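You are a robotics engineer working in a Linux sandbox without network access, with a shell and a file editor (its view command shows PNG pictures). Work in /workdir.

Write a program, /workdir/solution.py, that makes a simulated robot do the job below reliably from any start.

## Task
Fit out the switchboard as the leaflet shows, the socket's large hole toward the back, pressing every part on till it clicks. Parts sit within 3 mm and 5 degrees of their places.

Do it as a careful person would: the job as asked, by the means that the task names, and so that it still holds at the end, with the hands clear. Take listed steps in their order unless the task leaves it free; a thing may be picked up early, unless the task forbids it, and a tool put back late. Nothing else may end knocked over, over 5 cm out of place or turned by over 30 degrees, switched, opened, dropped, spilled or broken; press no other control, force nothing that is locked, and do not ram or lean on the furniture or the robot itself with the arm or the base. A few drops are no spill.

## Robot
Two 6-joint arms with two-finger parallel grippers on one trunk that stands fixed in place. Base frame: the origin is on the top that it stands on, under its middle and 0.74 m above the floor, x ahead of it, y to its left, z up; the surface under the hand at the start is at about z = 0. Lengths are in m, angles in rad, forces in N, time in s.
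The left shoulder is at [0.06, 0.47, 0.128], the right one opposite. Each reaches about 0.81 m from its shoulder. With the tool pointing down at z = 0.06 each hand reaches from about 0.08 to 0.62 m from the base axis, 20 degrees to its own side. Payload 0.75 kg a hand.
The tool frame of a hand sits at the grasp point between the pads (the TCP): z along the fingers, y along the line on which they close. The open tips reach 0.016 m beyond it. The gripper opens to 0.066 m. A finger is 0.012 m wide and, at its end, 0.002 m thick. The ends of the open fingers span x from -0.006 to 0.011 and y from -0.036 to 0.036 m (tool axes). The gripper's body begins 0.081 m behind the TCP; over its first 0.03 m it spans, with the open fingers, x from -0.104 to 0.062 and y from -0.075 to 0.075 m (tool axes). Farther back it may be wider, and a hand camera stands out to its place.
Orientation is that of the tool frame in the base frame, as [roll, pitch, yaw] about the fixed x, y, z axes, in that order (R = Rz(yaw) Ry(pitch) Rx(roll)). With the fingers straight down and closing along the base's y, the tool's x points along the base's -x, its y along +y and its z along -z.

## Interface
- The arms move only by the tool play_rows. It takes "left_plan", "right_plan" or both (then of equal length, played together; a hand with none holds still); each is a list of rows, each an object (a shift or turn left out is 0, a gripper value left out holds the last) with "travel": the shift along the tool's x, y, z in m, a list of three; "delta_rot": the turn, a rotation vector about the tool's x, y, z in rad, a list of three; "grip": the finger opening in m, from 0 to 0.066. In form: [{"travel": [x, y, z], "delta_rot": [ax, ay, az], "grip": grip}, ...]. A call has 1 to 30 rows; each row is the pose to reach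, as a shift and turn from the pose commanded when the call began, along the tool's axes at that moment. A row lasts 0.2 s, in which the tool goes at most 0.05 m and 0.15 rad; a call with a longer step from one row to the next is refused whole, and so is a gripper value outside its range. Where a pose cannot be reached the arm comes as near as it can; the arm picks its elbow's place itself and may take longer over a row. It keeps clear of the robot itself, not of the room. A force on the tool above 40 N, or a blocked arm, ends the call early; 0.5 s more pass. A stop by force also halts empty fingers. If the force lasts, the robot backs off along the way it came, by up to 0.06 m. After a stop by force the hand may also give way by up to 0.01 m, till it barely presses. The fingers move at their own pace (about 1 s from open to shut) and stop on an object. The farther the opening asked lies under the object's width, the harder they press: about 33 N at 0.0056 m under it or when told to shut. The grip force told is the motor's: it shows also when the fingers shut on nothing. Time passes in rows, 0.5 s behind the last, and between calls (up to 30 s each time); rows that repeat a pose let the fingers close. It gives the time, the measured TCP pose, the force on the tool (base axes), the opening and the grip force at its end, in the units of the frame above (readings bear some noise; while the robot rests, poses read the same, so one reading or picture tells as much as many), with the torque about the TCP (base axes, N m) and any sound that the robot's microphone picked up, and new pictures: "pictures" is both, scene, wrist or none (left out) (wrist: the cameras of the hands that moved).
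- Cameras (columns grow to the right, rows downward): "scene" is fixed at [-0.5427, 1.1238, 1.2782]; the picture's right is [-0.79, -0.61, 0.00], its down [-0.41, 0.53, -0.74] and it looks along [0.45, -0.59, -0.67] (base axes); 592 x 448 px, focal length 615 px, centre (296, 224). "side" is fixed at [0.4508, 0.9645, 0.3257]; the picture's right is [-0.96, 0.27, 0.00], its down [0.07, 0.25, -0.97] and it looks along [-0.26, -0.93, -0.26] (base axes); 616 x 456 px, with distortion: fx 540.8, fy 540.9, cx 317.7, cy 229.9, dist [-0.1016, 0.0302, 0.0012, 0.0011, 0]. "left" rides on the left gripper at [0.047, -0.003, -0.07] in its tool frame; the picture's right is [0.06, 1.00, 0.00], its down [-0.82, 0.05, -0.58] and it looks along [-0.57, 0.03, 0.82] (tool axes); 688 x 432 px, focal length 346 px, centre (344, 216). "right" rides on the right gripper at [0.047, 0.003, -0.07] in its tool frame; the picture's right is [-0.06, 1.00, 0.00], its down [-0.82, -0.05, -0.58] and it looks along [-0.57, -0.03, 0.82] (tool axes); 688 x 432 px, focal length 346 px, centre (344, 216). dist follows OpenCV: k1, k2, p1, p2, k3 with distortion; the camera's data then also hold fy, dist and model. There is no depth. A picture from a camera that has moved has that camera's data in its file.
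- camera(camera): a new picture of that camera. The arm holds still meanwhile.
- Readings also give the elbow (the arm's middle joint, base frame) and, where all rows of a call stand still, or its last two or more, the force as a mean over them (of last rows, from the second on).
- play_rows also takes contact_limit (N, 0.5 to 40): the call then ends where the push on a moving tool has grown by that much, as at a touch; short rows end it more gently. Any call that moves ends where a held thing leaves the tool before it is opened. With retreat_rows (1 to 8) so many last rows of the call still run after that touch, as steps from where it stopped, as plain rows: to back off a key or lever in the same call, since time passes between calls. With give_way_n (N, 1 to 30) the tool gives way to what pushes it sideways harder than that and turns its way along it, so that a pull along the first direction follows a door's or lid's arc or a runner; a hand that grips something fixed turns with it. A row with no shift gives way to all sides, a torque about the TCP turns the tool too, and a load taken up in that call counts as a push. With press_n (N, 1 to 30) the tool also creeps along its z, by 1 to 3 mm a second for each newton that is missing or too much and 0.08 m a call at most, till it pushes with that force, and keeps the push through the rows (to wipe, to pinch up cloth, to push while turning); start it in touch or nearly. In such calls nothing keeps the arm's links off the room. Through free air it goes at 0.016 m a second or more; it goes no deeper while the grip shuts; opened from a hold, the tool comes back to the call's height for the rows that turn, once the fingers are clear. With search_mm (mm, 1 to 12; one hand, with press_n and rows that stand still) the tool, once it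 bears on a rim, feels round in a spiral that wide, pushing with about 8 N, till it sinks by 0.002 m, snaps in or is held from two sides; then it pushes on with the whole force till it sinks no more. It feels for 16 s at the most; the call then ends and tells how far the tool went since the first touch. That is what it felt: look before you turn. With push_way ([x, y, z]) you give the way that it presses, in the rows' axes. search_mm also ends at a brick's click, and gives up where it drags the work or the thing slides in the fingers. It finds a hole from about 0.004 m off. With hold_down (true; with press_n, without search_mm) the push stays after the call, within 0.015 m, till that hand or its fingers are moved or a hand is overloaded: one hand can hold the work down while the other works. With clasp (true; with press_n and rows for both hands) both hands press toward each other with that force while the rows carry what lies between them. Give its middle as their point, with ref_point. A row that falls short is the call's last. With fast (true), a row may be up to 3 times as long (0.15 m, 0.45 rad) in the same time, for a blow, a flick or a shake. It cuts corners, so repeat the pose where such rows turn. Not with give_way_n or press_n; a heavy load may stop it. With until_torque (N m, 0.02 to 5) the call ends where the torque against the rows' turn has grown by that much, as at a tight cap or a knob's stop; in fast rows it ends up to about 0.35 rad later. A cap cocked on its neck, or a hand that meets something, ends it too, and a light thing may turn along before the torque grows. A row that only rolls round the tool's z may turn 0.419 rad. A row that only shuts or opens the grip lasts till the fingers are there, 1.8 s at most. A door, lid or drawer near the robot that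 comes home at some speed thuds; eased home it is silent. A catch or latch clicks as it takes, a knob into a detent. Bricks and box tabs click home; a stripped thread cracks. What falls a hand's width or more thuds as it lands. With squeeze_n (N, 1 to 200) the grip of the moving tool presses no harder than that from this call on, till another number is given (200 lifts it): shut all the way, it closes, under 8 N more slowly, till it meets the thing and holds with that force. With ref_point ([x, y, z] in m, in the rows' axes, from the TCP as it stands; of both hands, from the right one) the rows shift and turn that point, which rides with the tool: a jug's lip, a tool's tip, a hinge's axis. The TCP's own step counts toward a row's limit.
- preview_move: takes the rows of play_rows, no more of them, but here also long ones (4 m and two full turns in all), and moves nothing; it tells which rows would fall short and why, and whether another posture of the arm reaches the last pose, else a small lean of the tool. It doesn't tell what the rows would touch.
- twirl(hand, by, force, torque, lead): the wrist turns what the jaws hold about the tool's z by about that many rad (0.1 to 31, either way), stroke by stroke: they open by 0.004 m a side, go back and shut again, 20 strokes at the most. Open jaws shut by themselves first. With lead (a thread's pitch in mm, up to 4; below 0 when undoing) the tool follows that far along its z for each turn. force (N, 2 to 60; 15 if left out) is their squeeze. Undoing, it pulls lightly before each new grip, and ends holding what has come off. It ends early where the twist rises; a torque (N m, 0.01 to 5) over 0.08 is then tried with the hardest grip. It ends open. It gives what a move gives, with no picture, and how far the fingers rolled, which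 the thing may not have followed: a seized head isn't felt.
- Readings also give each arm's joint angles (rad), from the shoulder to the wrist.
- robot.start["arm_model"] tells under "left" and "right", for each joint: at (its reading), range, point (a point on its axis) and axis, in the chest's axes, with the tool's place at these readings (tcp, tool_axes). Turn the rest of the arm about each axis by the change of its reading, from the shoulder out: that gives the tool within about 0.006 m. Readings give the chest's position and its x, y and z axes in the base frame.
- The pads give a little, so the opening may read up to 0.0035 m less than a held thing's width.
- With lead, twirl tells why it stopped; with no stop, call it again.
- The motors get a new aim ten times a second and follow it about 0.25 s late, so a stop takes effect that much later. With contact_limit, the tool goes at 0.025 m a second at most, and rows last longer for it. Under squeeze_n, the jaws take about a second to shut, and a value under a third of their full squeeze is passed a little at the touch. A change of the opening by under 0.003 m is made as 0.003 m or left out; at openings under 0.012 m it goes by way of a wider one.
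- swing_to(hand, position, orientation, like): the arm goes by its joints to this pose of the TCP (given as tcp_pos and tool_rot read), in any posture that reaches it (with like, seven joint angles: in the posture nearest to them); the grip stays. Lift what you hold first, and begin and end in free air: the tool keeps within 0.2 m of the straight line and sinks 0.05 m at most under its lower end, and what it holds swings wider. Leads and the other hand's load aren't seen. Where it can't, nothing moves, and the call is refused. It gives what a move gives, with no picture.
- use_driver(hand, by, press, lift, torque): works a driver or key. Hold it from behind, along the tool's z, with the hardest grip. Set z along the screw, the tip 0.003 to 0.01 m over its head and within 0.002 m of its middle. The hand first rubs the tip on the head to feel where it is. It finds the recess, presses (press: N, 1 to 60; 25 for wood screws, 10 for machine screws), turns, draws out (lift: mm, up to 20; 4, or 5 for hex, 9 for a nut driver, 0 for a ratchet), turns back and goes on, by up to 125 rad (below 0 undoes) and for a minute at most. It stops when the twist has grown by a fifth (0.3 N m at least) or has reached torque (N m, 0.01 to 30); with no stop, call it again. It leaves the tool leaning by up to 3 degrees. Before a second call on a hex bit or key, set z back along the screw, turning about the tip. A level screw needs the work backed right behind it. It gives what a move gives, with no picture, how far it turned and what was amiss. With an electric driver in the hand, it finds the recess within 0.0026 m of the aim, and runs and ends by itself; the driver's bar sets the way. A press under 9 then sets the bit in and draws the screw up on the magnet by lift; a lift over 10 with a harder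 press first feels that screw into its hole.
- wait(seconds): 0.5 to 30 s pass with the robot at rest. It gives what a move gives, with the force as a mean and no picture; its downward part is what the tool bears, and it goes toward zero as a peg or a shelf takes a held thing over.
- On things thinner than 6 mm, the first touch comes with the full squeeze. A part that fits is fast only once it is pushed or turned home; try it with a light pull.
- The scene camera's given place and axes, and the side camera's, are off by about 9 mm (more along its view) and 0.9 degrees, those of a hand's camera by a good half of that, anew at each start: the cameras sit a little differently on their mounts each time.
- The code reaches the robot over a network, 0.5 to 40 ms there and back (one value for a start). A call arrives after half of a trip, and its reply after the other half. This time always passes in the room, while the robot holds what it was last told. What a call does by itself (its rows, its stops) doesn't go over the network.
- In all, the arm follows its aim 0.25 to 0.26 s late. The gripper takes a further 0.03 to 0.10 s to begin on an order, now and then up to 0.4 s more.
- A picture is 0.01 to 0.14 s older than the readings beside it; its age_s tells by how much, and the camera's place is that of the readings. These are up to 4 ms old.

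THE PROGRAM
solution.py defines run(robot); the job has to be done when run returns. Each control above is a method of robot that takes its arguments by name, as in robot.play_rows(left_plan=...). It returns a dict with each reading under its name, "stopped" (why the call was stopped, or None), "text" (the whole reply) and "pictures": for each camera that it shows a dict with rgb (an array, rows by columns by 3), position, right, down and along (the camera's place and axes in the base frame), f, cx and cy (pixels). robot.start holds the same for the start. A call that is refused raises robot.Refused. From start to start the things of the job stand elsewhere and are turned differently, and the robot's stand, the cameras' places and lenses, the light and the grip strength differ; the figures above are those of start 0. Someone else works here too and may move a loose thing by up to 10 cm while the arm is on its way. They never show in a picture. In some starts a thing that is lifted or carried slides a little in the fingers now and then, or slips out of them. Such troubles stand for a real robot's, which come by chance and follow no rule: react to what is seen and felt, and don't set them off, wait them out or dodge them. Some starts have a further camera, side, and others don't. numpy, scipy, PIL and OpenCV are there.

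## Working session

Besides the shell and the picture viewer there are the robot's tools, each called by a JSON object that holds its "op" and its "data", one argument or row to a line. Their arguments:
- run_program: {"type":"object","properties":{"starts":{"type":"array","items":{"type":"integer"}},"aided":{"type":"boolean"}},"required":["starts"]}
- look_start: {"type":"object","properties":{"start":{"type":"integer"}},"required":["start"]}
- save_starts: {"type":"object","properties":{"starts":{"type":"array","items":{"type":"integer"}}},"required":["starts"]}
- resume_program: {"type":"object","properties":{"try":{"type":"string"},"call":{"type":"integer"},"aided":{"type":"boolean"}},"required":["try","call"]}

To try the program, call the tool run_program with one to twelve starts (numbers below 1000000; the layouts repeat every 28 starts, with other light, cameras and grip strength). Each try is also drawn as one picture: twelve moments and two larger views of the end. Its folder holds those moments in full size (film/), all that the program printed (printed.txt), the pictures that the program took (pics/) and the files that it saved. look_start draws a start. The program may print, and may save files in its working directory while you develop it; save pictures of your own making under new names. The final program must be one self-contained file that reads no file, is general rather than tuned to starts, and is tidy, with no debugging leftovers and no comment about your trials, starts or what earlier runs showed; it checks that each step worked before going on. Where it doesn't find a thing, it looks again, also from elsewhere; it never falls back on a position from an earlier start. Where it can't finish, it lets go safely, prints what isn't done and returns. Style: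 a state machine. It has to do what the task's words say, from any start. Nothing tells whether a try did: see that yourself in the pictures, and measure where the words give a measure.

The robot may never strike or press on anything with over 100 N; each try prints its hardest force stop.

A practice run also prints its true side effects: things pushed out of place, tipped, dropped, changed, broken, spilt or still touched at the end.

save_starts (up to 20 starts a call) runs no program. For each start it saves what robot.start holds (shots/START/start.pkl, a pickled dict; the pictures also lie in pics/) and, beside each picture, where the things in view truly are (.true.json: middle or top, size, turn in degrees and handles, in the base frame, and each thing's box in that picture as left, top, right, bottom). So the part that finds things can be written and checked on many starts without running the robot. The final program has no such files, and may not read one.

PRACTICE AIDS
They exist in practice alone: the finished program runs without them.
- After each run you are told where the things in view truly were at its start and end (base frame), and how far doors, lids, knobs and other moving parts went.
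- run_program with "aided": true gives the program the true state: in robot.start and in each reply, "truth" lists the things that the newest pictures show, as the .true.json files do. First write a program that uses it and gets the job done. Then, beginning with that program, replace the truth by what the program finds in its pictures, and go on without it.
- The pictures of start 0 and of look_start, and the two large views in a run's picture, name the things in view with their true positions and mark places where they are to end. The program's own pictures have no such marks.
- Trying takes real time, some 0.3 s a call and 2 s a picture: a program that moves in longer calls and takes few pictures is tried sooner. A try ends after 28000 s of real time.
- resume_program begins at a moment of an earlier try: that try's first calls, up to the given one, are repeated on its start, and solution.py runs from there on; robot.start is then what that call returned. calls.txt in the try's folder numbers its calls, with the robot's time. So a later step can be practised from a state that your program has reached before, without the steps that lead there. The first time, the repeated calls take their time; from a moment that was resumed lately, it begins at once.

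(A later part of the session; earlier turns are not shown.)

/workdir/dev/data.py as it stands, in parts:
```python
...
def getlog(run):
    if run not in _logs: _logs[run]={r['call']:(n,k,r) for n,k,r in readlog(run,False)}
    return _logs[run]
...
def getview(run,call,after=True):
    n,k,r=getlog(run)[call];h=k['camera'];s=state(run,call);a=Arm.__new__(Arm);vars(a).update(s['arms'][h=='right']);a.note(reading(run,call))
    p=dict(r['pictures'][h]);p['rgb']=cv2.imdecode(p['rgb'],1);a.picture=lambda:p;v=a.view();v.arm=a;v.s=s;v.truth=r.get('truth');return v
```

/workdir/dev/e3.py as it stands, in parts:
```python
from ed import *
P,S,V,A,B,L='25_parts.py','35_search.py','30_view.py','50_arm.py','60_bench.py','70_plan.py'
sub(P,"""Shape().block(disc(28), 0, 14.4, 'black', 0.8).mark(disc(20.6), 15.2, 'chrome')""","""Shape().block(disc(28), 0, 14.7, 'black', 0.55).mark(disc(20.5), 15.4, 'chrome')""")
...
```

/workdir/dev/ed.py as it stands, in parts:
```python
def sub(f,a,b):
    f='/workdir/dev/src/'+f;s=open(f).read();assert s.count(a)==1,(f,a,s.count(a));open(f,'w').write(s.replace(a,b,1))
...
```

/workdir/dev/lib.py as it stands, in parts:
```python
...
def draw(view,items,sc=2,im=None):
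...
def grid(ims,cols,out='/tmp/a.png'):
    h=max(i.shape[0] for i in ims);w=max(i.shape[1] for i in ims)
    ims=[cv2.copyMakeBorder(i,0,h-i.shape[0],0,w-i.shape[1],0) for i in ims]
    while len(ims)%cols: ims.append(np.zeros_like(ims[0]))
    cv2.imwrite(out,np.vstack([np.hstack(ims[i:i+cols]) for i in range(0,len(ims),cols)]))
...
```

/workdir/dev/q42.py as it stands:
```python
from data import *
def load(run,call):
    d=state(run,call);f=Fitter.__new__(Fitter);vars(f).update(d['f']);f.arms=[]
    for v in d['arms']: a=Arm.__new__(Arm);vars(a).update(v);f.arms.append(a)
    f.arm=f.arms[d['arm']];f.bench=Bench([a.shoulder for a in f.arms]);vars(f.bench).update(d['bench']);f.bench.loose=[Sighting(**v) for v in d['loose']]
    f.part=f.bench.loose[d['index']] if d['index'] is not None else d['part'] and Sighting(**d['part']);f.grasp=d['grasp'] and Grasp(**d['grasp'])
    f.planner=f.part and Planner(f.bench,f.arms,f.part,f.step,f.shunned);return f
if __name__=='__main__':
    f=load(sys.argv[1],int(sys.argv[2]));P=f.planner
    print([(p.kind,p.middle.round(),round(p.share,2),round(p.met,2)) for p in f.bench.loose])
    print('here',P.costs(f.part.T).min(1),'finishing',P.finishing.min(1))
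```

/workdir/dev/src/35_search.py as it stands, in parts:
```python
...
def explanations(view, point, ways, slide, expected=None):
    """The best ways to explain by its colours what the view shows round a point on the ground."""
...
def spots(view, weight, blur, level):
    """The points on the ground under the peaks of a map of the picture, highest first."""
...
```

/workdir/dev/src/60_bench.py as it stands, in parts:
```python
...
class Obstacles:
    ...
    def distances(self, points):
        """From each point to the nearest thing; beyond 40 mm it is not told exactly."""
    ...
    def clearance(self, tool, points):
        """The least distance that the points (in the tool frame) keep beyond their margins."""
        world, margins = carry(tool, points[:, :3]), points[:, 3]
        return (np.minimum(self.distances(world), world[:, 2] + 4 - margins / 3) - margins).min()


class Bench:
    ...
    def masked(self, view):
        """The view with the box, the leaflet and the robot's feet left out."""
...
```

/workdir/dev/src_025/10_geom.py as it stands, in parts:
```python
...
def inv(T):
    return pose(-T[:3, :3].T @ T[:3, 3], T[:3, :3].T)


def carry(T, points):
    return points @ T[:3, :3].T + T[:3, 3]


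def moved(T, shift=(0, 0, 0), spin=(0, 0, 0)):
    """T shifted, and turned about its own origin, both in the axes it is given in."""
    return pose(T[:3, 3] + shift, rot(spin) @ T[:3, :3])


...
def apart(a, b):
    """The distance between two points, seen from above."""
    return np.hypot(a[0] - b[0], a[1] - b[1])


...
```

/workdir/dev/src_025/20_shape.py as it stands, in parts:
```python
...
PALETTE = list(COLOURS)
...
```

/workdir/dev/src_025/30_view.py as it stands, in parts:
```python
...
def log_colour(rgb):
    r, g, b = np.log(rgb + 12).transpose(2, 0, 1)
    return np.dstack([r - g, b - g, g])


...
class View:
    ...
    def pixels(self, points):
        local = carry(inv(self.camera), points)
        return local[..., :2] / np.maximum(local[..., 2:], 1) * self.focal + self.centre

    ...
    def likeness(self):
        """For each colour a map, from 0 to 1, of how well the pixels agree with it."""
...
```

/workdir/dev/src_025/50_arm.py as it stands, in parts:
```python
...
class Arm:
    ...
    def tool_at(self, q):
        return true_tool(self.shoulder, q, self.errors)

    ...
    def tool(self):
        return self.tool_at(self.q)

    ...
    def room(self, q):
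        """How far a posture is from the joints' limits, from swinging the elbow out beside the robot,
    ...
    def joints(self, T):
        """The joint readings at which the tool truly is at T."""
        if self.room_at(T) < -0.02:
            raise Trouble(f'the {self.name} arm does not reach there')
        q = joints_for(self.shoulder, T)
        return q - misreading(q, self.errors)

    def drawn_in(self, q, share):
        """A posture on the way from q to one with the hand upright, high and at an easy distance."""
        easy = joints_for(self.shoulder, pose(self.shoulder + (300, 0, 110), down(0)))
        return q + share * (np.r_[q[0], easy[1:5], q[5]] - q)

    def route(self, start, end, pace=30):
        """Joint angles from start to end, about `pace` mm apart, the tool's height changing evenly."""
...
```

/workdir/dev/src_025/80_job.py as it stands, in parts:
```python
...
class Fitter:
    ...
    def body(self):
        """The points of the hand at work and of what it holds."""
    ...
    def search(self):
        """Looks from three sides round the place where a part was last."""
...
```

```bash
cd /workdir/dev; cat > q46.py <<'E'
from q42 import *
def dbg(run,call):
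    f=load(run,call);arm=f.arm;goal=moved(f.goal@inv(f.hold),Z*45)
    obstacles,points=f.bench.obstacles(),f.body();start,end=arm.q,arm.joints(goal)
    print(run,call,'start',start.round(2),arm.tool[:3,3].round(),'end',end.round(2),goal[:3,3].round(),'room',arm.room(start),arm.room(end),[obstacles.clearance(arm.tool_at(q),points) for q in (start,end)])
    for first, second in sorted(itertools.product((0, 0.2, 0.5, 1), repeat=2), key=sum):
        stops = [start, arm.drawn_in(start, first), arm.drawn_in(end, second), end]
        path = [q for a, b in zip(stops, stops[1:]) if (a != b).any() for q in arm.route(a, b)] or [end]
        rs=[arm.room(q) for q in path];cs=[obstacles.clearance(arm.tool_at(q), points) for q in path];k=np.argmin(cs);j=np.argmin(rs)
        w=carry(arm.tool_at(path[k]),points[:,:3]);d=np.minimum(obstacles.distances(w),w[:,2]+4)-points[:,3]
        print(first,second,'room %.2f at'%min(rs),path[j].round(2),'clear %.0f at %d/%d'%(min(cs),k,len(cs)),w[d.argmin()].round(),points[d.argmin()].round())
dbg('027_start51',286-0.5) if 0 else None
for run,call in (('027_start51',315),('027_start56',656)):
    import glob
    dbg(run,call)
E
ls ../runs/027_start51/states | sort -n | sed -n '/^31[25]_/p'; python3 q46.py
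```

```text
312_RECOVER.pkl
312_SET_DOWN.pkl
315_RECOVER.pkl
315_SET_DOWN.pkl
027_start51 315 start [-1.44  0.23  1.82 -0.26  1.72 -0.49] [  42. -182.  117.] end [-1.39  0.71  1.22 -0.69  0.74  1.16] [ 98. 160.  73.] room 0.4646544973481186 0.43601156951940007 [np.float64(28.0), np.float64(28.0)]
0 0 room 0.44 at [-1.39  0.71  1.22 -0.69  0.74  1.16] clear -37 at 9/26 [ 10.  -2. 185.] [-24.  75. -60.  12.]
0 0.2 room 0.44 at [-1.39  0.71  1.22 -0.69  0.74  1.16] clear -34 at 13/29 [ 13.  -2. 209.] [-24.  75. -60.  12.]
0.2 0 room 0.44 at [-1.39  0.71  1.22 -0.69  0.74  1.16] clear -34 at 11/28 [ 13.  -2. 199.] [-24.  75. -60.  12.]
0.2 0.2 room 0.44 at [-1.39  0.71  1.22 -0.69  0.74  1.16] clear -32 at 15/31 [ 14.  -3. 216.] [-24.  75. -60.  12.]
0 0.5 room 0.44 at [-1.39  0.71  1.22 -0.69  0.74  1.16] clear -13 at 21/34 [ 25.  22. 307.] [-106.   28.  -95.   12.]
0.5 0 room 0.44 at [-1.39  0.71  1.22 -0.69  0.74  1.16] clear -30 at 14/31 [ 17.  -1. 220.] [-24.  75. -60.  12.]
0.2 0.5 room 0.44 at [-1.39  0.71  1.22 -0.69  0.74  1.16] clear -13 at 22/35 [ 25.  22. 307.] [-106.   28.  -95.   12.]
0.5 0.2 room 0.44 at [-1.39  0.71  1.22 -0.69  0.74  1.16] clear -29 at 17/33 [ 17.  -6. 229.] [-24.  75. -60.  12.]
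0 1 room 0.41 at [-1.39 -0.2   1.75  0.    1.58  1.16] clear -25 at 30/44 [ 22.   3. 297.] [-106.   28.  -95.   12.]
0.5 0.5 room 0.44 at [-1.39  0.71  1.22 -0.69  0.74  1.16] clear -13 at 23/36 [ 25.  22. 307.] [-106.   28.  -95.   12.]
1 0 room 0.42 at [-1.44 -0.2   1.75 -0.    1.58 -0.49] clear -24 at 20/37 [ 23.  -2. 251.] [-24.  75. -60.  12.]
0.2 1 room 0.41 at [-1.39 -0.2   1.75  0.    1.58  1.16] clear -25 at 31/45 [ 22.   3. 297.] [-106.   28.  -95.   12.]
1 0.2 room 0.42 at [-1.44 -0.2   1.75 -0.    1.58 -0.49] clear -24 at 24/39 [ 23.  -2. 241.] [-24.  75. -60.  12.]
0.5 1 room 0.41 at [-1.39 -0.2   1.75  0.    1.58  1.16] clear -25 at 31/45 [ 22.   3. 297.] [-106.   28.  -95.   12.]
1 0.5 room 0.42 at [-1.44 -0.2   1.75 -0.    1.58 -0.49] clear -13 at 29/42 [ 25.  22. 307.] [-106.   28.  -95.   12.]
1 1 room 0.41 at [-1.39 -0.2   1.75  0.    1.58  1.16] clear -25 at 31/45 [ 22.   3. 297.] [-106.   28.  -95.   12.]
027_start56 656 start [ 1.52  0.06  2.1  -0.21  1.7  -0.22] [102. 269. 107.] end [ 1.37  0.72  1.16  0.59  0.82 -1.13] [ 107. -162.   77.] room 0.48471579308415325 0.4047341351862272 [np.float64(28.0), np.float64(28.0)]
0 0 room 0.40 at [ 1.37  0.72  1.16  0.59  0.82 -1.13] clear -28 at 16/26 [ 19.  -1. 168.] [-24. -75. -60.  12.]
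0 0.2 room 0.40 at [ 1.37  0.72  1.16  0.59  0.82 -1.13] clear -19 at 9/28 [ 28.  -1. 201.] [-106.  -28.  -95.   12.]
0.2 0 room 0.40 at [ 1.37  0.72  1.16  0.59  0.82 -1.13] clear -30 at 17/28 [ 16.   4. 176.] [-24. -75. -60.  12.]
0.2 0.2 room 0.40 at [ 1.37  0.72  1.16  0.59  0.82 -1.13] clear -20 at 17/28 [ 27.   5. 199.] [-24. -75. -60.  12.]
0 0.5 room 0.40 at [ 1.37  0.72  1.16  0.59  0.82 -1.13] clear -21 at 12/32 [ 26.   3. 260.] [-106.  -28.  -95.   12.]
0.5 0 room 0.40 at [ 1.37  0.72  1.16  0.59  0.82 -1.13] clear -32 at 18/29 [ 14.  -2. 189.] [-24. -75. -60.  12.]
0.2 0.5 room 0.40 at [ 1.37  0.72  1.16  0.59  0.82 -1.13] clear -21 at 13/33 [ 26.   2. 267.] [-106.  -28.  -95.   12.]
0.5 0.2 room 0.40 at [ 1.37  0.72  1.16  0.59  0.82 -1.13] clear -22 at 18/30 [ 23.  10. 209.] [-24. -75. -60.  12.]
0 1 room 0.40 at [ 1.37  0.72  1.16  0.59  0.82 -1.13] clear -17 at 24/39 [ 30.  -1. 303.] [-106.  -28.  -95.   12.]
0.5 0.5 room 0.40 at [ 1.37  0.72  1.16  0.59  0.82 -1.13] clear -22 at 13/33 [ 25.   2. 283.] [-106.  -28.  -95.   12.]
1 0 room 0.40 at [ 1.37  0.72  1.16  0.59  0.82 -1.13] clear -38 at 20/33 [  7.   6. 232.] [-24. -75. -60.  12.]
0.2 1 room 0.40 at [ 1.37  0.72  1.16  0.59  0.82 -1.13] clear -17 at 25/40 [ 30.  -1. 303.] [-106.  -28.  -95.   12.]
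1 0.2 room 0.40 at [ 1.37  0.72  1.16  0.59  0.82 -1.13] clear -27 at 21/33 [ 20.   4. 230.] [-24. -75. -60.  12.]
0.5 1 room 0.40 at [ 1.37  0.72  1.16  0.59  0.82 -1.13] clear -17 at 25/40 [ 30.  -1. 303.] [-106.  -28.  -95.   12.]
1 0.5 room 0.40 at [ 1.37  0.72  1.16  0.59  0.82 -1.13] clear -24 at 16/36 [ 23.   2. 328.] [-106.  -28.  -95.   12.]
1 1 room 0.40 at [ 1.37  0.72  1.16  0.59  0.82 -1.13] clear -17 at 25/40 [ 30.  -1. 303.] [-106.  -28.  -95.   12.]
```

```bash
cd /workdir/dev; sed -n 15,100p ../runs/027_start51/notes.txt | grep -v "^\[[0-9]*\] ==" | cut -c1-420 | head -48
```

```text
[27]    box [293.    2.8  34.9]
[33]    find_box 0.87
[33]    box [306.5   0.9  32.6]
[35]    find_box 0.98
[35]    box [301.4  -2.7  23.9]
[37]    find_box 0.97
[37]    box [291.3  -2.6  19.1]
[39]    find_box 0.91
[39]    box [301.2   2.8  31.2]
[41]    find_box 0.96
[41]    box [300.5   3.5  29.6]
[43]    find_box 0.96
[43]    box [301.8   4.9  32.8]
[43]    errors [[-18.9   0.6  -7.1  19.9  19.1 -22.8  -0.2   2.4   3.1]
 [ 25.   -4.7  -5.1 -68.9   2.5  19.3  -0.5   2.4   4.1]] 1.0555412059045775
[70]    sheet [485. -70.] 10.0 0.48498684
[70]    loose frame(350,-280 t1 0.62) socket(249,266 t4 0.80) frame(384,358 t2 0.46) regulator(177,-271 t0 0.81) switch(248,328 t87 0.81) switch(256,-141 t4 0.71) switch(349,154 t0 0.78) neon(250,201 t4 0.53) switch(401,-146 t80 0.72) base(318,-410 t76 0.49) bell(252,-185 t0 0.78) socket(251,290 t91 0.36) knob(161,-374 t11 0.79) carrier(251,153 t11 0.61)
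[72]    box [ 0.1 -0.3 -0.1 -0.   0.3 -0.1] 0.93
[72]    strays []
[74]    box [ 0.1  0.1  0.1 -0.2  0.3  0.1] 0.96
[74]    strays []
[76]    box [-0.4 -0.3  0.3 -0.1  0.   0.1] 0.91
[76]    strays []
[80]    examine socket t5 157935 0.76; socket t0 298674 0.99;
[80]    close socket [251.7 268.1  19. ] tilt 0 share 0.86 met 0.99 | true socket [ 1.3 -1.1  0. ] t0 y-90
[80] TROUBLE from near by, that is the socket
[85]    examine socket t13 97773 0.75; socket t3 213789 0.99;
[85]    close socket [251.2 268.4  19.5] tilt 3 share 0.83 met 0.99 | true socket [ 1.8 -1.4 -0.5] t0 y-90
[85] TROUBLE from near by, that is the socket
[114]    sheet [485. -65.] 10.0 0.47055864
[114]    loose frame(352,-282 t1 0.61) socket(253,269 t8 0.75) frame(389,361 t1 0.42) switch(247,329 t84 0.73) regulator(178,-269 t5 0.53) switch(346,163 t4 0.75) switch(252,-135 t5 0.83) switch(403,-146 t80 0.75) bell(252,-186 t4 0.76) neon(252,205 t8 0.55) base(314,-411 t73 0.62) knob(161,-373 t7 0.71) carrier(250,153 t8 0.64)
[117]    box [ 0.7  0.4  0.3 -0.   0.3  0. ] 0.96
[117]    strays []
[119]    box [-0.5  0.1  0.4  0.   0.  -0.1] 0.95
[119]    strays []
[121]    box [0.4 0.1 0.8 0.1 0.4 0.2] 0.97
[121]    strays []
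[149]    sheet [485. -65.] 10.0 0.4707972
[149]    loose frame(351,-279 t1 0.47) frame(387,362 t2 0.40) regulator(178,-269 t5 0.84) socket(252,268 t7 0.79) switch(248,328 t84 0.79) switch(347,159 t8 0.69) switch(254,-134 t0 0.82) bell(254,-186 t4 0.69) neon(251,209 t4 0.57) switch(403,-146 t80 0.70) main(196,366 t84 0.55) base(317,-411 t99 0.49) knob(163,-373 t15 0.72) carrier(251,151 t3 0.54)
[152]    examine knob t85 7529 0.71; main t23 8230 0.47; main t147 12637 0.67; main t143 13946 0.72; main t84 68670 0.87;
[152]    close main [197.  365.7  10.2] tilt 84 share 0.60 met 0.87 | true main [ 3.  -0.7  0.8] t84 y180
[152]    plan cost 26.6 (here 8.0, direct inf)
[155]    second look [ 0.8 -0.2  0.1 -0.2  2.1 -0.1] 0.96
[161]    at grasp [ 0.1 -1.7  1.4 -1.  -0.5 -1. ] 59.0
[162]    width 43.9 45.0
[164]    hold [ 0.4 -0.1 -0.6  0.1 -5.8 -0.4] 0.96 | true main [ 1.2 -0.6  0.5] t84 y-179
[167]    FORCED DROP main 0.0 [289.7 301.3 102. ] tilt 50
[167] TROUBLE dropped
```

```bash
cd /workdir/dev; cat > q47.py <<'E'
from q42 import *
run=sys.argv[1];a,b=int(sys.argv[2]),int(sys.argv[3]);pt=np.array([*map(float,sys.argv[4].split(',')),10.]);L=getlog(run)
f=load(run,b+1);ims=[];bench=f.bench;print('fallen',bench.fallen,'missing',bench.missing)
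for c in range(a,b+1):
    if L[c][0]!='camera': continue
    v=getview(run,c);u=v.pixels(pt[None])[0]
    if not (0<u[0]<688 and 0<u[1]<432): continue
    bench.masked(v)
    gold=v.likeness[PALETTE.index('gold')];sp=[p for p in spots(v,(1-v.ground)*(1-.7*gold),7,.5) if apart(p,pt)<40]
    ex=[(p.kind,round(p.score),round(p.share,2)) for s in sp[:1] for p in explanations(v,s,[w for w in bench.ways if w[0]!='frame'],30)]
    print(c,u.round(),[p.round() for p in sp],ex)
    im=draw(v,[],1.0);cv2.circle(im,tuple(u.round().astype(int)),40,(0,255,255));cv2.putText(im,str(c),(5,20),0,.7,(0,255,255));ims.append(im)
grid(ims,2)
E
python3 q47.py 027_start51 44 114 200,365
```

```text
fallen set() missing ['main', 'base', 'neon', 'switch', 'regulator', 'socket', 'switch', 'switch', 'switch', 'bell', 'knob', 'carrier', 'frame', 'frame']
70 [425. 114.] [array([199., 362.,   3.])] [('main', 261, np.float64(0.19)), ('knob', -40, np.float64(-0.05)), ('knob', -82, np.float64(-0.15))]
96 [18.  8.] [array([209., 359.,   3.])] [('main', 167, np.float64(0.07)), ('main', 73, np.float64(0.04)), ('carrier', 0, np.float64(0.0))]
100 [449. 161.] [array([199., 360.,   3.])] [('main', 184, np.float64(0.13)), ('knob', -62, np.float64(-0.12)), ('knob', -64, np.float64(-0.09))]
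```

View /tmp/a.png

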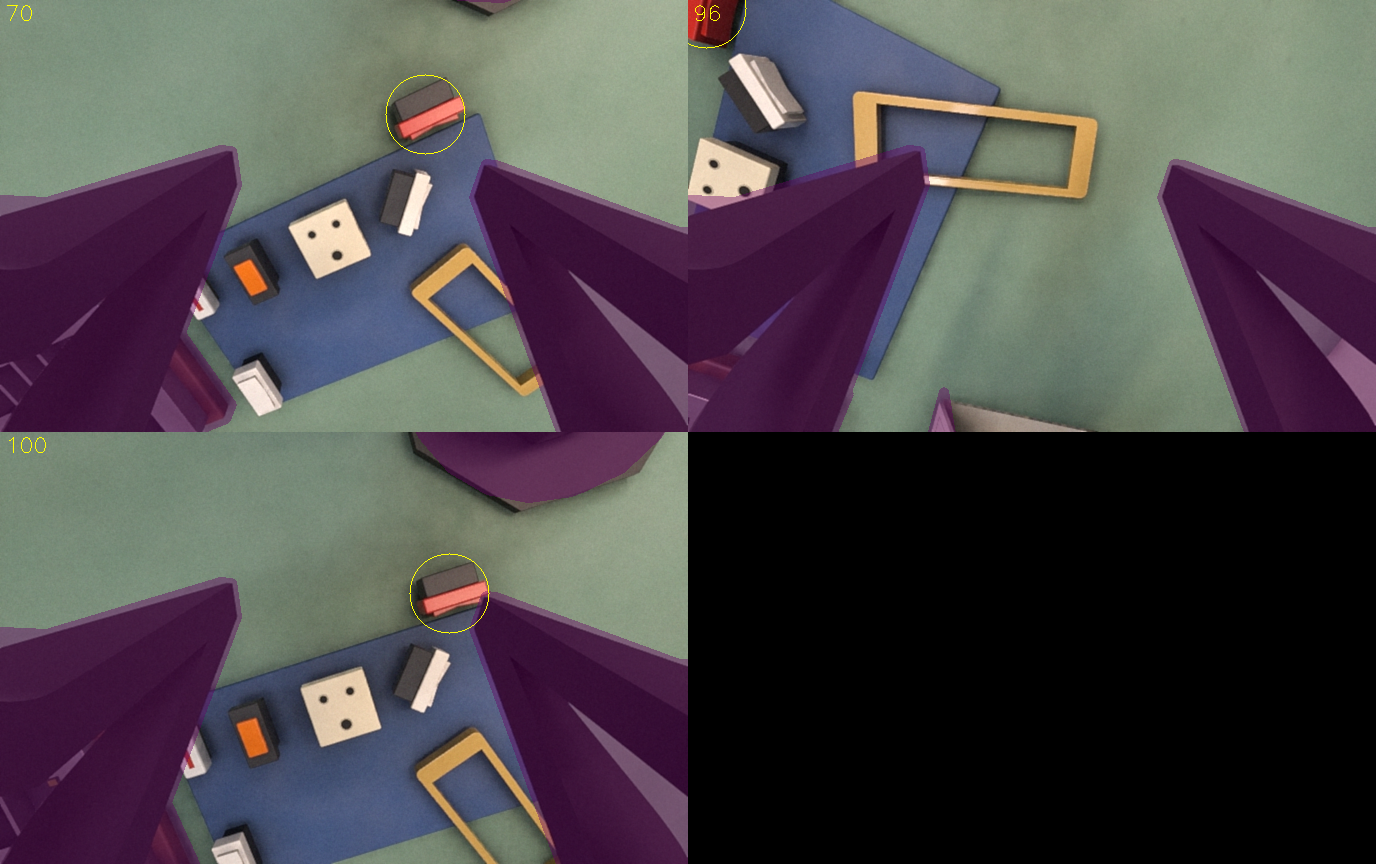

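```bash
cd /workdir/dev; cat src/30_view.py; sed -n 1,100p src/20_shape.py | grep -n "PALETTE\|COLOURS" 
```

```text
# ---------------------------------------------------------------- seeing

def log_colour(rgb):
    r, g, b = np.log(rgb + 12).transpose(2, 0, 1)
    return np.dstack([r - g, b - g, g])


def colour_cast(pictures):
    """How a camera's colours differ from COLOURS, told by the table top."""
    pixels = np.vstack([log_colour(cv2.blur(p['rgb'].astype(np.float32), (3, 3)))[::4, ::4].reshape(-1, 3)
                        for p in pictures])
    table = np.array(COLOURS['table'][0])
    found = table
    for width in (0.12, 0.08, 0.05):
        near = (abs(pixels - found) < (width, width, 0.5)).all(1)
        if near.sum() > 100:
            found = np.median(pixels[near], axis=0)
    return (found - table - (0, 0, 0.15)).astype(np.float32)


class View:
    """One picture of a hand camera, and where that camera was."""

    def __init__(self, picture, camera, cast):
        self.rgb = picture['rgb'].astype(np.float32)
        self.focal = picture['f']
        self.centre = np.array([picture['cx'], picture['cy']]) - 0.5
        self.camera, self.cast = camera, cast
        self.blind = np.zeros(self.rgb.shape[:2], np.uint8)
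        self.screens = []   # shapes, with their poses, that may hide what is looked for

    def pixels(self, points):
        local = carry(inv(self.camera), points)
        return local[..., :2] / np.maximum(local[..., 2:], 1) * self.focal + self.centre

    def ray(self, pixel):
        return self.camera[:3, :3] @ np.r_[(np.asarray(pixel) - self.centre) / self.focal, 1]

    def point_at(self, pixel, height):
        ray = self.ray(pixel)
        return self.camera[:3, 3] + ray * (height - self.camera[2, 3]) / min(ray[2], -1e-3)

    def sees(self, pixels):
        at = pixels.round().astype(int)
        seen = ((at > 3) & (at < np.array(self.blind.shape[::-1]) - 4)).all(1)
        seen[seen] = self.blind[at[seen, 1], at[seen, 0]] == 0
        return seen

    def cover(self, points, margin=3):
        """Leaves out the part of the picture that the hull of these points takes."""
        hull = cv2.convexHull(np.clip(self.pixels(points), -9999, 9999).round().astype(np.int32))
        cv2.fillConvexPoly(self.blind, hull, 1)
        cv2.polylines(self.blind, [hull], True, 1, 2 * margin + 1)

    def cover_shape(self, shape, T):
        for corners, _, _ in shape.pieces:
            self.cover(carry(T, corners))

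    @cached_property
    def likeness(self):
        """For each colour a map, from 0 to 1, of how well the pixels agree with it."""
        colour = log_colour(cv2.GaussianBlur(self.rgb, (0, 0), 0.7)) - self.cast
        maps = []
        for mean, spread in COLOURS.values():
            off = (colour - np.float32(mean)) / np.float32(spread)
            maps.append(1 / (1 + (np.einsum('ijk,ijk->ij', off, off) / 7) ** 3))
        return np.array(maps)

    @cached_property
    def ground(self):
        return self.likeness[:2].max(0)

    @cached_property
    def lines(self):
        """The picture's edges, one pixel wide and weighed by their steepness."""
        light = (np.sqrt(cv2.GaussianBlur(self.rgb, (0, 0), 0.8) + 20) * 200).astype(np.int16)
        dx, dy = (cv2.Sobel(light, cv2.CV_16S, *order) for order in ((1, 0), (0, 1)))
        steep = np.hypot(dx, dy).max(2)
        return (cv2.Canny(dx, dy, 150, 300, L2gradient=True) > 0) * steep ** 2 / (steep ** 2 + 300 ** 2)

    def paint(self, shape, T, corner, size, scale=1.0):
        """Draws a shape into a window of the picture: colour numbers, 0 where it isn't."""
        canvas = np.zeros(size[::-1], np.uint8)
        eye = carry(inv(T), self.camera[:3, 3])[2]
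        points = ((self.pixels(carry(T, shape.corners)) - corner + 0.5) * scale - 0.5) * 16
        points = np.clip(points, -1e5, 1e5).astype(np.int32)
        layers, first = [], 0
        for corners, colour, flat in shape.pieces:
            low, high = corners[0, 2], corners[-1, 2]
            if not flat or eye > high:
                layers.append((-max(low - eye, eye - high, 0), first, len(corners), colour))
            first += len(corners)
        for _, first, count, colour in sorted(layers):
            hull = cv2.convexHull(points[first:first + count])
            cv2.fillConvexPoly(canvas, hull, colour, shift=4)
        return canvas


def edge_spots(shape, T, view, pitch=3.0):
    """Spots on the outline and the marks that the view should show: their places, their edges'
    outward normals in the picture, and their colours."""
    a, b, face1, face2, bevel, colour, flat = shape.edges
    local = inv(view.camera) @ T
    eye = inv(local)[:3, 3]
    front1, front2 = ((eye - a) * face1).sum(1) > 0, ((eye - a) * face2).sum(1) > 0
    length = np.linalg.norm(view.pixels(carry(T, a)) - view.pixels(carry(T, b)), axis=1)
    count = np.where(np.where(flat, front1, front1 != front2), np.clip(length // pitch, 1, 150), 0).astype(int)
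    out = unit(np.cross(b - a, a - eye))
    out *= np.sign((out * (face2 + face1 * ~flat[:, None])).sum(1))[:, None]
    edge = np.repeat(np.arange(len(a)), count)
    along = (np.arange(len(edge)) - np.repeat(count.cumsum() - count, count) + 0.5) / count[edge]
    points = (a + bevel[:, None] * out)[edge] + (b - a)[edge] * along[:, None]
    pixels, normals = view.pixels(carry(T, points)), unit((out @ local[:3, :3].T)[edge, :2])
    keep = view.sees(pixels) & ((count[edge] < 5) | (np.minimum(along, 1 - along) * length[edge] > 2.5))
    for screen, place in view.screens:
        keep[keep] = ~screen.hides(carry(inv(place) @ T, points[keep]), carry(inv(place), view.camera[:3, 3]))
    if shape.pieces:
        keep[keep] = ~shape.hides(points[keep], eye)
        column, row = (pixels + 3 * normals)[keep].round().astype(int).T
        keep[keep] = view.paint(shape, T, 0, view.blind.shape[::-1])[row, column] != colour[edge[keep]]
    return carry(T, points[keep]), normals[keep], colour[edge[keep]]


def explained(shape, T, view):
    """How many pixels of the picture's edges lie on the shape's visible edges, inner ones included."""
    a, b, face1, face2, bevel, _, flat = shape.edges
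    eye = carry(inv(T), view.camera[:3, 3])
    front1, front2, bend = ((eye - a) * face1).sum(1) > 0, ((eye - a) * face2).sum(1) > 0, (face1 * face2).sum(1)
    front = np.where(flat, front1, (front1 != front2) | front1 & (bend < 0.5))
    out = unit(np.cross(b - a, a - eye))
    out *= np.sign((out * (face1 + face2)).sum(1))[:, None]
    out = np.where((front1 != front2)[:, None], out, unit(face1 + face2))
    count = (3 * np.linalg.norm(b - a, axis=1) + 1).astype(int) * front
    edge = np.repeat(np.arange(len(a)), count)
    core = a[edge] + (b - a)[edge] * ((np.arange(len(edge)) - (count.cumsum() - count)[edge] + 0.5) / count[edge])[:, None]
    visible = ~shape.hides(core + ((bevel / (1 + bend))[:, None] * (face1 + face2))[edge], eye)
    pixels = view.pixels(carry(T, (core + (bevel[:, None] * out)[edge])[visible]))
    columns, rows = pixels[view.sees(pixels)].round().astype(int).T
    drawn = np.zeros_like(view.blind)
    drawn[rows, columns] = 1
    return (view.lines * cv2.dilate(drawn, np.ones((3, 3)))).sum()


def edge_evidence(shape, T, views, reach, pitch=3.0):
    """For each edge spot: how it moves across its edge as the shape moves; and, every half pixel
    across the edge, how steeply the picture changes and how well the colours there suit this edge."""
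    steps = np.arange(-reach - 2, reach + 2.1, 0.5)
    evidence = [(np.zeros((0, 6)), *np.zeros((2, 0, len(steps) - 8)))]
    for view in views:
        points, normals, colours = edge_spots(shape, T, view, pitch)
        if not len(points):
            continue
        local = carry(inv(view.camera), points)
        way = np.c_[normals, -(normals * local[:, :2]).sum(1) / local[:, 2]] * view.focal / local[:, 2:]
        way = way @ view.camera[:3, :3].T
        line = (view.pixels(points)[:, None] + steps[:, None] * normals[:, None]).astype(np.float32)
        aside = (normals[:, None, ::-1] * (1, -1)).astype(np.float32)
        profile = sum(cv2.remap(view.rgb, line + k * aside, None, cv2.INTER_LINEAR, borderMode=cv2.BORDER_REPLICATE)
                      for k in (-1, 0, 1)) / 3
        slope = np.linalg.norm(profile[:, 5:-3] - profile[:, 3:-5], axis=2) / np.sqrt(profile[:, 4:-4].mean(2) / 100 + 0.2)
        at = np.clip(line.round().astype(int), 0, np.array(view.blind.shape[::-1]) - 1)
        like = view.likeness[colours[:, None], at[..., 1], at[..., 0]]
        evidence.append((np.c_[way, np.cross(points - T[:3, 3], way)], slope, like[:, :-8] * (1 - 0.7 * like[:, 8:])))
    return [np.vstack(column) for column in zip(*evidence)]


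def seek_edges(shape, T, views, stiffness, reach):
    """Poses near T at which most edge spots fall on edges, looked for by random tries; from one to
    the next, colour counts less."""
    motion, slope, like = edge_evidence(shape, T, views, reach, 5)
    if len(motion) < 8:
        return
    motion, slope, like = (column[::len(motion) // 150 + 1] for column in (motion, slope, like))
    random = np.random.default_rng(0)
    for trust in (0.9, 0.7, 0.4, 0.0):
        suits, best = slope / (slope + 12) * (1 - trust + trust * like), np.zeros((1, 6))
        for width in (reach / 2, reach / 5, reach / 10 + 0.5, 1.0):
            spread = np.linalg.cholesky(np.linalg.inv(stiffness + motion.T @ motion / len(motion) / width ** 2 * 3))
            tries = np.vstack([best, np.repeat(best, 1600 // len(best), 0) + random.normal(size=(1600, 6)) @ spread.T])
            blur = 0.4 * width + 0.6
            soft = cv2.GaussianBlur(cv2.dilate(suits, np.ones((1, 2 * int(blur) + 1))), (4 * int(blur) + 1, 1), blur)
            at = np.clip((tries @ motion.T + reach) * 2 + 0.5, 0, 4 * reach).astype(int)
            scores = soft[np.arange(len(motion)), at].mean(1) - 0.004 * ((tries @ stiffness) * tries).sum(1)
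            best = tries[np.argsort(-scores)[:20]]
        yield moved(T, best[0, :3], best[0, 3:])


def settle_on_edges(shape, T, views, stiffness, prior):
    """Draws a shape onto the nearest edges. Gives a score, the pose and the share of edges met."""
    steps = np.arange(-5, 5.1, 0.5)
    for spread in (2, 1.5, 1, 1):
        motion, slope, like = edge_evidence(shape, T, views, 6)
        if len(motion) < 12:
            return -1.0, prior, 0.0
        peaks = (slope[:, 2:-2] >= slope[:, 3:-1]) & (slope[:, 2:-2] > slope[:, 1:-3])
        score = peaks * (slope / (slope + 12) * (0.12 + like))[:, 2:-2] * np.exp(-0.5 * (steps / spread) ** 2)
        rows, best = np.arange(len(score)), score.argmax(1)
        before, peak, after = (slope[rows, best + k] for k in (0, 2, 4))
        offset = steps[best] + np.clip((before - after) / (2 * (before - 2 * peak + after) - 1e-6), -0.5, 0.5)
        clear, step = (score.max(1) > 0.003) * peak ** 2 / (peak ** 2 + 64), np.zeros(6)
        for _ in range(4):
            weighted = motion.T * clear / (1 + ((offset - motion @ step) / (0.6 * spread)) ** 2)
            step = np.linalg.solve(stiffness + weighted @ motion, stiffness @ gap(T, prior) + weighted @ offset)
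        T = moved(T, step[:3], step[3:])
    met, strayed = clear * (abs(offset - motion @ step) < 0.9), gap(prior, T)
    return np.mean(met * (0.6 + 0.4 * like[rows, best + 2])) - 0.004 * strayed @ stiffness @ strayed, T, met.mean()


def edge_fits(shape, T, views, leeway, reach=12, axes=np.eye(3)):
    """Ways to move a shape onto its edges in the views; they may be up to `reach` pixels away. The
    leeway (mm and degrees, in the given axes) holds it back."""
    scaled = np.kron(np.eye(2), axes) / (np.array(leeway) * (1, 1, 1, DEG, DEG, DEG))
    stiffness = scaled @ scaled.T
    starts = [T, *seek_edges(shape, T, views, stiffness, reach)]
    return [settle_on_edges(shape, start, views, stiffness, T) for start in starts]


def fit_edges(*args):
    """The best of these: the pose, and the share of edges met."""
    return max(edge_fits(*args), key=lambda fit: fit[0])[1:]


class Window:
    """A shrunken part of a view in which painted shapes are compared with the colours seen."""

    def __init__(self, view, point, radius, pixels_per_mm=0.8, slide=np.inf):
        self.view, self.slide = view, slide
        per_mm = view.focal / max(carry(inv(view.camera), point)[2], 50)
        self.shrink = max(1, round(per_mm / pixels_per_mm))
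        self.side = 2 * int(radius * per_mm * 1.15 / self.shrink)
        self.corner = (view.pixels(point) - self.side * self.shrink / 2).round()
        self.per_mm = per_mm / self.shrink
        self.seen = self._cut(1 - view.blind.astype(np.float32))
        self.ground = self._cut(view.ground)
        self.gains = {}

    def _cut(self, image):
        full = self.side * self.shrink
        part = cv2.warpAffine(image, np.c_[np.eye(2), -self.corner], (full, full), flags=cv2.INTER_NEAREST)
        return cv2.resize(part, (self.side, self.side), interpolation=cv2.INTER_AREA)

    def gain(self, colour):
        """What a pixel earns if it is painted this colour (0: if it borders on the shape)."""
        if colour not in self.gains:
            if colour:
                like = self._cut(self.view.likeness[colour])
                self.gains[colour] = (1.6 * like - 0.6 - 0.6 * self.ground) * self.seen
            else:
                self.gains[colour] = 0.5 * (self.ground - 1) * self.seen
        return self.gains[colour]

    def match(self, shape, T):
        """Slides the painted shape over the window. Gives the score (mm2), its share of the best
        possible one, and the pose moved to where it fits."""
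        view = self.view
        canvas = view.paint(shape, T, self.corner, (self.side, self.side), 1 / self.shrink)
        border = cv2.dilate(canvas, np.ones((5, 5))) > 0
        x, y, w, h = cv2.boundingRect(border.astype(np.uint8))
        if not w:
            return -np.inf, 0.0, T
        canvas, border = canvas[y:y + h, x:x + w], border[y:y + h, x:x + w]
        scores = sum(cv2.matchTemplate(self.gain(colour), ((canvas == colour) & border).astype(np.float32), cv2.TM_CCORR)
                     for colour in np.unique(canvas))
        middle = carry(T, shape.middle)
        centred = self.side / 2 - (view.pixels(middle) - self.corner) / self.shrink + (x, y)
        rows, columns = np.ogrid[:scores.shape[0], :scores.shape[1]]
        astray = np.hypot(columns - centred[0], rows - centred[1]) - self.slide * self.per_mm
        _, score, _, at = cv2.minMaxLoc(scores - 100 * np.maximum(astray, 0))
        there = view.point_at(view.pixels(middle) + (np.array(at) - (x, y)) * self.shrink, middle[2])
        return score / self.per_mm ** 2, score / np.count_nonzero(canvas), moved(T, there - middle)


4:COLOURS = {
21:PALETTE = list(COLOURS)
34:        self.pieces.append((raised(outline, low, high), PALETTE.index(colour), False))
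53:        self.pieces.append((corners, PALETTE.index(colour), True))
71:        return [np.array(column) for column in (*geometry, [PALETTE.index(c) for c in colours], flat)]
```

```bash
cd /workdir/dev; sed -n 1,22p src/20_shape.py; cat > q48.py <<'E'
from q42 import *
v=getview('027_start51',70);c=log_colour(cv2.GaussianBlur(v.rgb,(0,0),.7))-v.cast;print(v.cast)
for name,(x,y) in dict(red=(430,115),red2=(412,124),body=(423,97),bodyw=(398,200),neon=(240,262),table=(300,100),board=(370,290)).items():
    print(name,v.rgb[y,x],c[y,x].round(2),{PALETTE[k]:round(float(v.likeness[k,y,x]),2) for k in np.argsort(-v.likeness[:,y,x])[:3]})
E
python3 q48.py; ls ../runs | tr '\n' ' ' | cut -c1-3000 | tail -c 900
```

```text
# ---------------------------------------------------------------- models

# Colours as (log red/green, log blue/green, log green): mean, and spread.
COLOURS = {
    'table': ((-0.165, -0.13, 4.85), (0.035, 0.04, 0.33)),
    'board': ((-0.165, 0.27, 4.45), (0.05, 0.06, 0.30)),
    'white': ((0.02, -0.05, 5.25), (0.04, 0.045, 0.28)),
    'ivory': ((0.035, -0.13, 5.25), (0.04, 0.05, 0.28)),
    'grey': ((0.0, 0.0, 4.95), (0.035, 0.035, 0.22)),
    'steel': ((0.0, 0.0, 4.85), (0.04, 0.05, 0.38)),
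    'chrome': ((0.0, 0.02, 5.1), (0.05, 0.06, 0.45)),
    'black': ((-0.02, 0.02, 3.70), (0.055, 0.085, 0.40)),
    'dark': ((-0.02, 0.02, 3.50), (0.06, 0.09, 0.35)),
    'red': ((0.88, -0.07, 4.20), (0.22, 0.08, 0.35)),
    'orange': ((0.50, -0.70, 4.75), (0.12, 0.24, 0.30)),
    'gold': ((0.16, -0.45, 4.80), (0.045, 0.12, 0.42)),
    'yellow': ((0.15, -1.10, 5.05), (0.05, 0.24, 0.28)),
    'green': ((-0.68, -0.44, 4.85), (0.19, 0.10, 0.32)),
    'wood': ((0.19, -0.13, 4.30), (0.08, 0.08, 0.28)),
}
PALETTE = list(COLOURS)

[ 0.05 -0.02  0.01]
red [249. 132. 116.] [ 0.55 -0.1   4.96] {'orange': 0.5, 'red': 0.49, 'wood': 0.02}
red2 [241. 117. 104.] [ 0.62 -0.08  4.84] {'red': 0.76, 'orange': 0.43, 'wood': 0.01}
body [102.  91.  84.] [ 0.06 -0.04  4.61] {'steel': 0.91, 'chrome': 0.88, 'wood': 0.71}
bodyw [78. 69. 71.] [0.04 0.04 4.4 ] {'steel': 0.93, 'chrome': 0.92, 'black': 0.81}
neon [88. 50. 36.] [ 0.41 -0.24  4.23] {'orange': 0.46, 'red': 0.33, 'wood': 0.31}
table [121. 135. 116.] [-0.16 -0.13  4.99] {'table': 1.0, 'chrome': 0.08, 'green': 0.06}
board [ 77.  90. 126.] [-0.2   0.32  4.61] {'board': 0.99, 'black': 0.01, 'dark': 0.01}
_start0 010_start15 011_start15 012_start0 012_start15 013_start0 013_start7 014_start3 015_start2 016_start2 017_start2 018_start1 018_start10 018_start15 018_start21 018_start4 018_start8 019_start1 019_start10 019_start11 019_start12 019_start13 019_start15 019_start21 019_start4 019_start5 019_start6 019_start8 019_start9 020_start0 020_start1 021_start0 022_start0 023_start14 023_start16 023_start17 023_start18 023_start19 023_start22 023_start24 023_start26 024_start10 024_start12 024_start13 024_start14 024_start15 024_start19 024_start21 024_start25 024_start27 024_start4 025_start28 025_start29 025_start30 025_start31 025_start33 025_start34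 025_start35 025_start36 025_start37 025_start39 026_start44 026_start45 026_start46 026_start48 026_start50 026_start51 026_start52 026_start54 027_start44 027_start46 027_start51 027_start54 027_start56 027_start57 027_start60 027_start61 
```

```bash
cd /workdir/dev; cat > q49.py <<'E'
import re,glob,collections,sys
need=collections.Counter('main base neon switch regulator socket switch switch switch bell knob carrier frame frame'.split())
sh=collections.defaultdict(list)
for d in sorted(glob.glob('/workdir/runs/02[3-9]_*')+glob.glob('/workdir/runs/03*')):
    try: t=open(d+'/notes.txt').read()
    except: continue
    m=re.search(r'   loose (.*)',t)
    if not m: continue
    L=re.findall(r'(\w+)\((-?\d+),(-?\d+) t(\d+) ([\d.]+)\)',m.group(1));c=collections.Counter(k for k,*_ in L)
    for k,x,y,tl,s in L: sh[k].append(float(s))
    if c!=need: print(d[14:],'missing',dict(need-c),'extra',[(k,x,y,tl,s) for k,x,y,tl,s in L if k in c-need and (float(s)<.5 or 1)][-4:])
import numpy as np
for k,v in sh.items(): print(k,np.percentile(v,[0,5,20,50]).round(2))
E
python3 q49.py
```

```text
023_start17 missing {'carrier': 1} extra [('switch', '355', '162', '4', '0.79'), ('switch', '259', '-125', '3', '0.86'), ('switch', '284', '410', '83', '0.74'), ('switch', '264', '175', '15', '0.27')]
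024_start10 missing {} extra [('knob', '137', '-299', '4', '0.75'), ('knob', '158', '-420', '92', '0.45')]
024_start14 missing {'base': 1} extra [('neon', '255', '204', '11', '0.58'), ('neon', '370', '-285', '107', '0.65')]
024_start15 missing {} extra [('carrier', '199', '150', '12', '0.57'), ('carrier', '203', '240', '66', '0.29')]
026_start51 missing {'main': 1} extra [('socket', '250', '267', '0', '0.82'), ('socket', '252', '290', '95', '0.36')]
026_start54 missing {} extra [('switch', '356', '154', '5', '0.72'), ('switch', '209', '413', '81', '0.66'), ('switch', '391', '-142', '75', '0.66'), ('switch', '270', '-118', '16', '0.27')]
027_start51 missing {'main': 1} extra [('socket', '249', '266', '4', '0.80'), ('socket', '251', '290', '91', '0.36')]
frame [0.36 0.42 0.45 0.53]
regulator [0.46 0.61 0.75 0.8 ]
socket [0.36 0.59 0.72 0.74]
neon [0.39 0.42 0.5  0.55]
switch [0.27 0.52 0.65 0.74]
base [0.46 0.6  0.65 0.75]
bell [0.45 0.68 0.72 0.75]
main [0.38 0.52 0.55 0.7 ]
knob [0.28 0.41 0.62 0.74]
carrier [0.29 0.35 0.46 0.62]
```

```bash
cd /workdir/dev; python3 - <<'E'
from ed import *
sub('20_shape.py',"'red': ((0.88, -0.07, 4.20), (0.22, 0.08, 0.35))","'red': ((0.82, -0.07, 4.35), (0.22, 0.08, 0.45))")
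sub('50_arm.py',"""with the hand upright, high and at an easy distance.\"\"\"""","""with the hand upright, high, at an easy distance and off the trunk.\"\"\"""")
sub('50_arm.py',"np.r_[q[0], easy[1:5], q[5]]","np.r_[np.clip(q[0], -1, 1), easy[1:5], q[5]]")
E
python3 q47.py 027_start51 44 114 200,365; python3 q46.py | grep "start\|^0 0.5\|^0.2 0.5\|^0.5 0.5\|^1 1" | cut -c1-150; L=$(grep -n "FORCED" ../runs/027_start56/notes.txt | tail -1 | cut -d: -f1); sed -n "$L,\$p" ../runs/027_start56/notes.txt | grep "loose\|close\|TROUB\|FORCED\|LOST\|nothing" | head -24 | cut -c1-330
```

```text
fallen set() missing ['main', 'base', 'neon', 'switch', 'regulator', 'socket', 'switch', 'switch', 'switch', 'bell', 'knob', 'carrier', 'frame', 'frame']
70 [425. 114.] [array([199., 362.,   3.])] [('main', 505, np.float64(0.36)), ('main', 245, np.float64(0.15)), ('knob', -40, np.float64(-0.05))]
96 [18.  8.] [array([209., 359.,   3.])] [('main', 138, np.float64(0.06)), ('main', 60, np.float64(0.03)), ('carrier', 0, np.float64(0.0))]
100 [449. 161.] [array([199., 360.,   3.])] [('main', 463, np.float64(0.33)), ('main', 256, np.float64(0.21)), ('knob', -64, np.float64(-0.09))]
027_start51 315 start [-1.44  0.23  1.82 -0.26  1.72 -0.49] [  42. -182.  117.] end [-1.39  0.71  1.22 -0.69  0.74  1.16] [ 98. 160.  73.] room 0.4646
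0 0.5 room 0.44 at [-1.39  0.71  1.22 -0.69  0.74  1.16] clear 24 at 7/37 [ 37. -61. 211.] [-24.  75. -60.  12.]
0.2 0.5 room 0.44 at [-1.39  0.71  1.22 -0.69  0.74  1.16] clear 28 at 0/39 [ 164. -166.  193.] [ -24.  -75. -105.   12.]
0.5 0.5 room 0.44 at [-1.39  0.71  1.22 -0.69  0.74  1.16] clear 28 at 0/41 [ 165. -166.  195.] [ -24.  -75. -105.   12.]
1 1 room 0.36 at [-1.   -0.2   1.75  0.    1.58  0.93] clear 28 at 0/54 [ 166. -166.  196.] [ -24.  -75. -105.   12.]
027_start56 656 start [ 1.52  0.06  2.1  -0.21  1.7  -0.22] [102. 269. 107.] end [ 1.37  0.72  1.16  0.59  0.82 -1.13] [ 107. -162.   77.] room 0.4847
0 0.5 room 0.40 at [ 1.37  0.72  1.16  0.59  0.82 -1.13] clear 25 at 7/36 [ 65.  32. 250.] [-106.  -28. -150.   12.]
0.2 0.5 room 0.40 at [ 1.37  0.72  1.16  0.59  0.82 -1.13] clear 28 at 0/37 [ 24. 187. 182.] [ -24.  -75. -105.   12.]
0.5 0.5 room 0.40 at [ 1.37  0.72  1.16  0.59  0.82 -1.13] clear 28 at 0/38 [ 24. 187. 183.] [ -24.  -75. -105.   12.]
1 1 room 0.36 at [ 1.   -0.2   1.75 -0.    1.58 -0.22] clear 28 at 0/50 [ 24. 187. 185.] [ -24.  -75. -105.   12.]
[522]    FORCED DROP switch 0.0 [ 404.  -158.5   71.6] tilt 101
[522] TROUBLE the switch has left the fingers
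[524]    LOST at [ 404.  -158.5   71.6]
[532]    loose frame(383,-358 t4 0.56) frame(380,406 t3 0.55) switch(366,-157 t11 0.80) bell(254,-194 t4 0.77) carrier(353,240 t79 0.67) knob(167,-384 t5 0.74)
[535]    close switch [ 369.2 -154.4   19.2] tilt 0 share 0.88 met 0.99 | true switch [-2.2  6.4  0.8] t0 y175
[592]    loose frame(383,-357 t4 0.69) frame(379,407 t3 0.62) bell(257,-195 t4 0.60) knob(166,-388 t12 0.81) carrier(356,244 t105 0.66)
[626]    loose frame(382,-359 t5 0.57) frame(379,406 t3 0.49) bell(251,-189 t0 0.56) knob(168,-387 t0 0.63) carrier(354,244 t97 0.69) knob(118,308 t68 0.25)
[637]    close knob [ 167.2 -387.3   10.6] tilt 0 share 0.83 met 0.93 | true knob [-0.2  4.3 -2.6] t0 y27
[637] TROUBLE from near by, that is the knob
[643]    close switch [109.9 318.    9.7] tilt 84 share 0.78 met 0.97 | true switch [-2.9  4.   1.3] t84 y-98
[653] TROUBLE the left hand finds no clear way
[656] TROUBLE the left hand finds no clear way
[659] TROUBLE the left hand finds no clear way
[662] TROUBLE the left hand finds no clear way
[663] TROUBLE the left arm was stopped
[665] TROUBLE the left hand finds no clear way
[667] TROUBLE the left hand finds no clear way
[669] TROUBLE the left hand finds no clear way
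[671] TROUBLE the left hand finds no clear way
```

```bash
cd /workdir/dev; python3 q47.py 027_start56 562 626 110,318; grep -n "FORCED\|LOST" ../runs/027_start56/notes.txt | cut -c1-150; L=$(grep -n "no switch is\|SURVEY" ../runs/027_start44/notes.txt | tail -3 | cut -c1-60); echo "$L"; grep "loose\|close\|TROUB\|FORCED\|LOST\|nothing" ../runs/027_start44/notes.txt | awk -F'[][]' '$2>520 && $2<860' | cut -c1-260
```

```text
fallen {'regulator', 'neon', 'main', 'switch'} missing ['switch', 'bell', 'knob', 'carrier', 'frame', 'frame']
563 [516. 420.] [array([113., 303.,   3.])] [('switch', 671, np.float64(0.47)), ('carrier', 466, np.float64(0.41)), ('carrier', 461, np.float64(0.44))]
46:[85]    FORCED DROP main 0.0 [330.4 171.4  99.7] tilt 1
49:[87]    LOST at [330.4 171.4  99.7]
165:[241]    FORCED DROP neon 0.0 [259.3 191.4  89.4] tilt 0
169:[243]    LOST at [259.3 191.4  89.4]
245:[339]    FORCED DROP regulator 0.0 [ 257.9 -305.9   92.1] tilt 1
249:[341]    LOST at [ 257.9 -305.9   92.1]
341:[453]    FORCED DROP switch 0.0 [ 43.5 165.4 245.6] tilt 41
344:[455]    LOST at [ 43.5 165.4 245.6]
396:[522]    FORCED DROP switch 0.0 [ 404.  -158.5   71.6] tilt 101
400:[524]    LOST at [ 404.  -158.5   71.6]
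30:[43] == SURVEY 0 main right t=0 wall=128
485:[612] == SURVEY 8 switch right t=0 wall=1457
496:[646] == SURVEY 8 switch left t=0 wall=1553
[529]    loose frame(347,297 t1 0.56) frame(403,-339 t3 0.60) switch(402,-172 t85 0.72) bell(405,-231 t84 0.69) knob(176,-403 t11 0.81) carrier(251,149 t0 0.60)
[538]    nothing None
[538] TROUBLE the switch is not where it was seen
[543]    close switch [ 401.3 -172.6   14.3] tilt 82 share 0.74 met 0.81 | true switch [-1.3 -0.4  0.7] t83 y-29
[563]    close switch [ 300.4 -230.9   17.2] tilt 84 share 0.90 met 0.90 | true switch [-3.4 -0.1 -0.2] t84 y-61
[584]    close switch [ 270.5 -170.7   20.5] tilt 0 share 0.93 met 0.99 | true switch [-1.5 -0.3 -0.5] t0 y179
[640]    loose frame(346,299 t1 0.58) frame(403,-339 t3 0.53) bell(402,-234 t76 0.55) carrier(251,149 t4 0.47) knob(175,-405 t16 0.54)
[674]    loose frame(403,-339 t4 0.54) frame(347,300 t1 0.57) switch(404,-234 t76 0.70) switch(53,-63 t82 0.47) carrier(251,149 t0 0.58) knob(175,-404 t0 0.58)
[677]    close bell [ 404.4 -232.1   13.3] tilt 80 share 0.84 met 0.86 | true bell [-2.4  0.1  1.7] t81 y-26
[699]    close bell [ 305.3 -201.    20.9] tilt 0 share 0.84 met 0.99 | true bell [-2.3  0.   0.1] t0 y150
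[699] TROUBLE from near by, that is the bell
[704]    close switch [ 52.4 -63.4  10.2] tilt 80 share 0.78 met 0.96 | true switch [0.6 2.4 0.8] t84 y-29
[724]    close switch [ 274.2 -280.3   17.1] tilt 84 share 0.89 met 0.79 | true switch [-3.2  1.3 -0.1] t84 y-31
[734]    FORCED DROP switch 0.0 [ 260.  -270.3   78.9] tilt 82
[734] TROUBLE the switch has left the fingers
[736]    LOST at [ 260.  -270.3   78.9]
[744]    loose frame(405,-339 t3 0.56) frame(347,300 t1 0.57) switch(263,-274 t86 0.83) bell(305,-201 t0 0.84) knob(185,-401 t100 0.69) carrier(251,149 t0 0.58)
[747]    close switch [ 263.7 -273.2   16.4] tilt 84 share 0.86 met 0.89 | true switch [-3.7  0.2  0.6] t84 y-32
[769]    close switch [ 346.5 -259.    19.9] tilt 0 share 0.93 met 1.00 | true switch [-2.5  0.   0.1] t0 y-61
[801]    close bell [ 305.5 -200.8   21.1] tilt 0 share 0.87 met 0.99 | true bell [-2.5 -0.2 -0.1] t0 y150
[839]    close knob [ 175.  -404.9    8.3] tilt 0 share 0.87 met 0.91 | true knob [-4.   1.9 -0.3] t0 y-81
[851]    FORCED DROP knob 0.0 [ 335.  -186.1   99. ] tilt 12
[851] TROUBLE dropped
[853]    LOST at [ 335.  -186.1   99. ]
```

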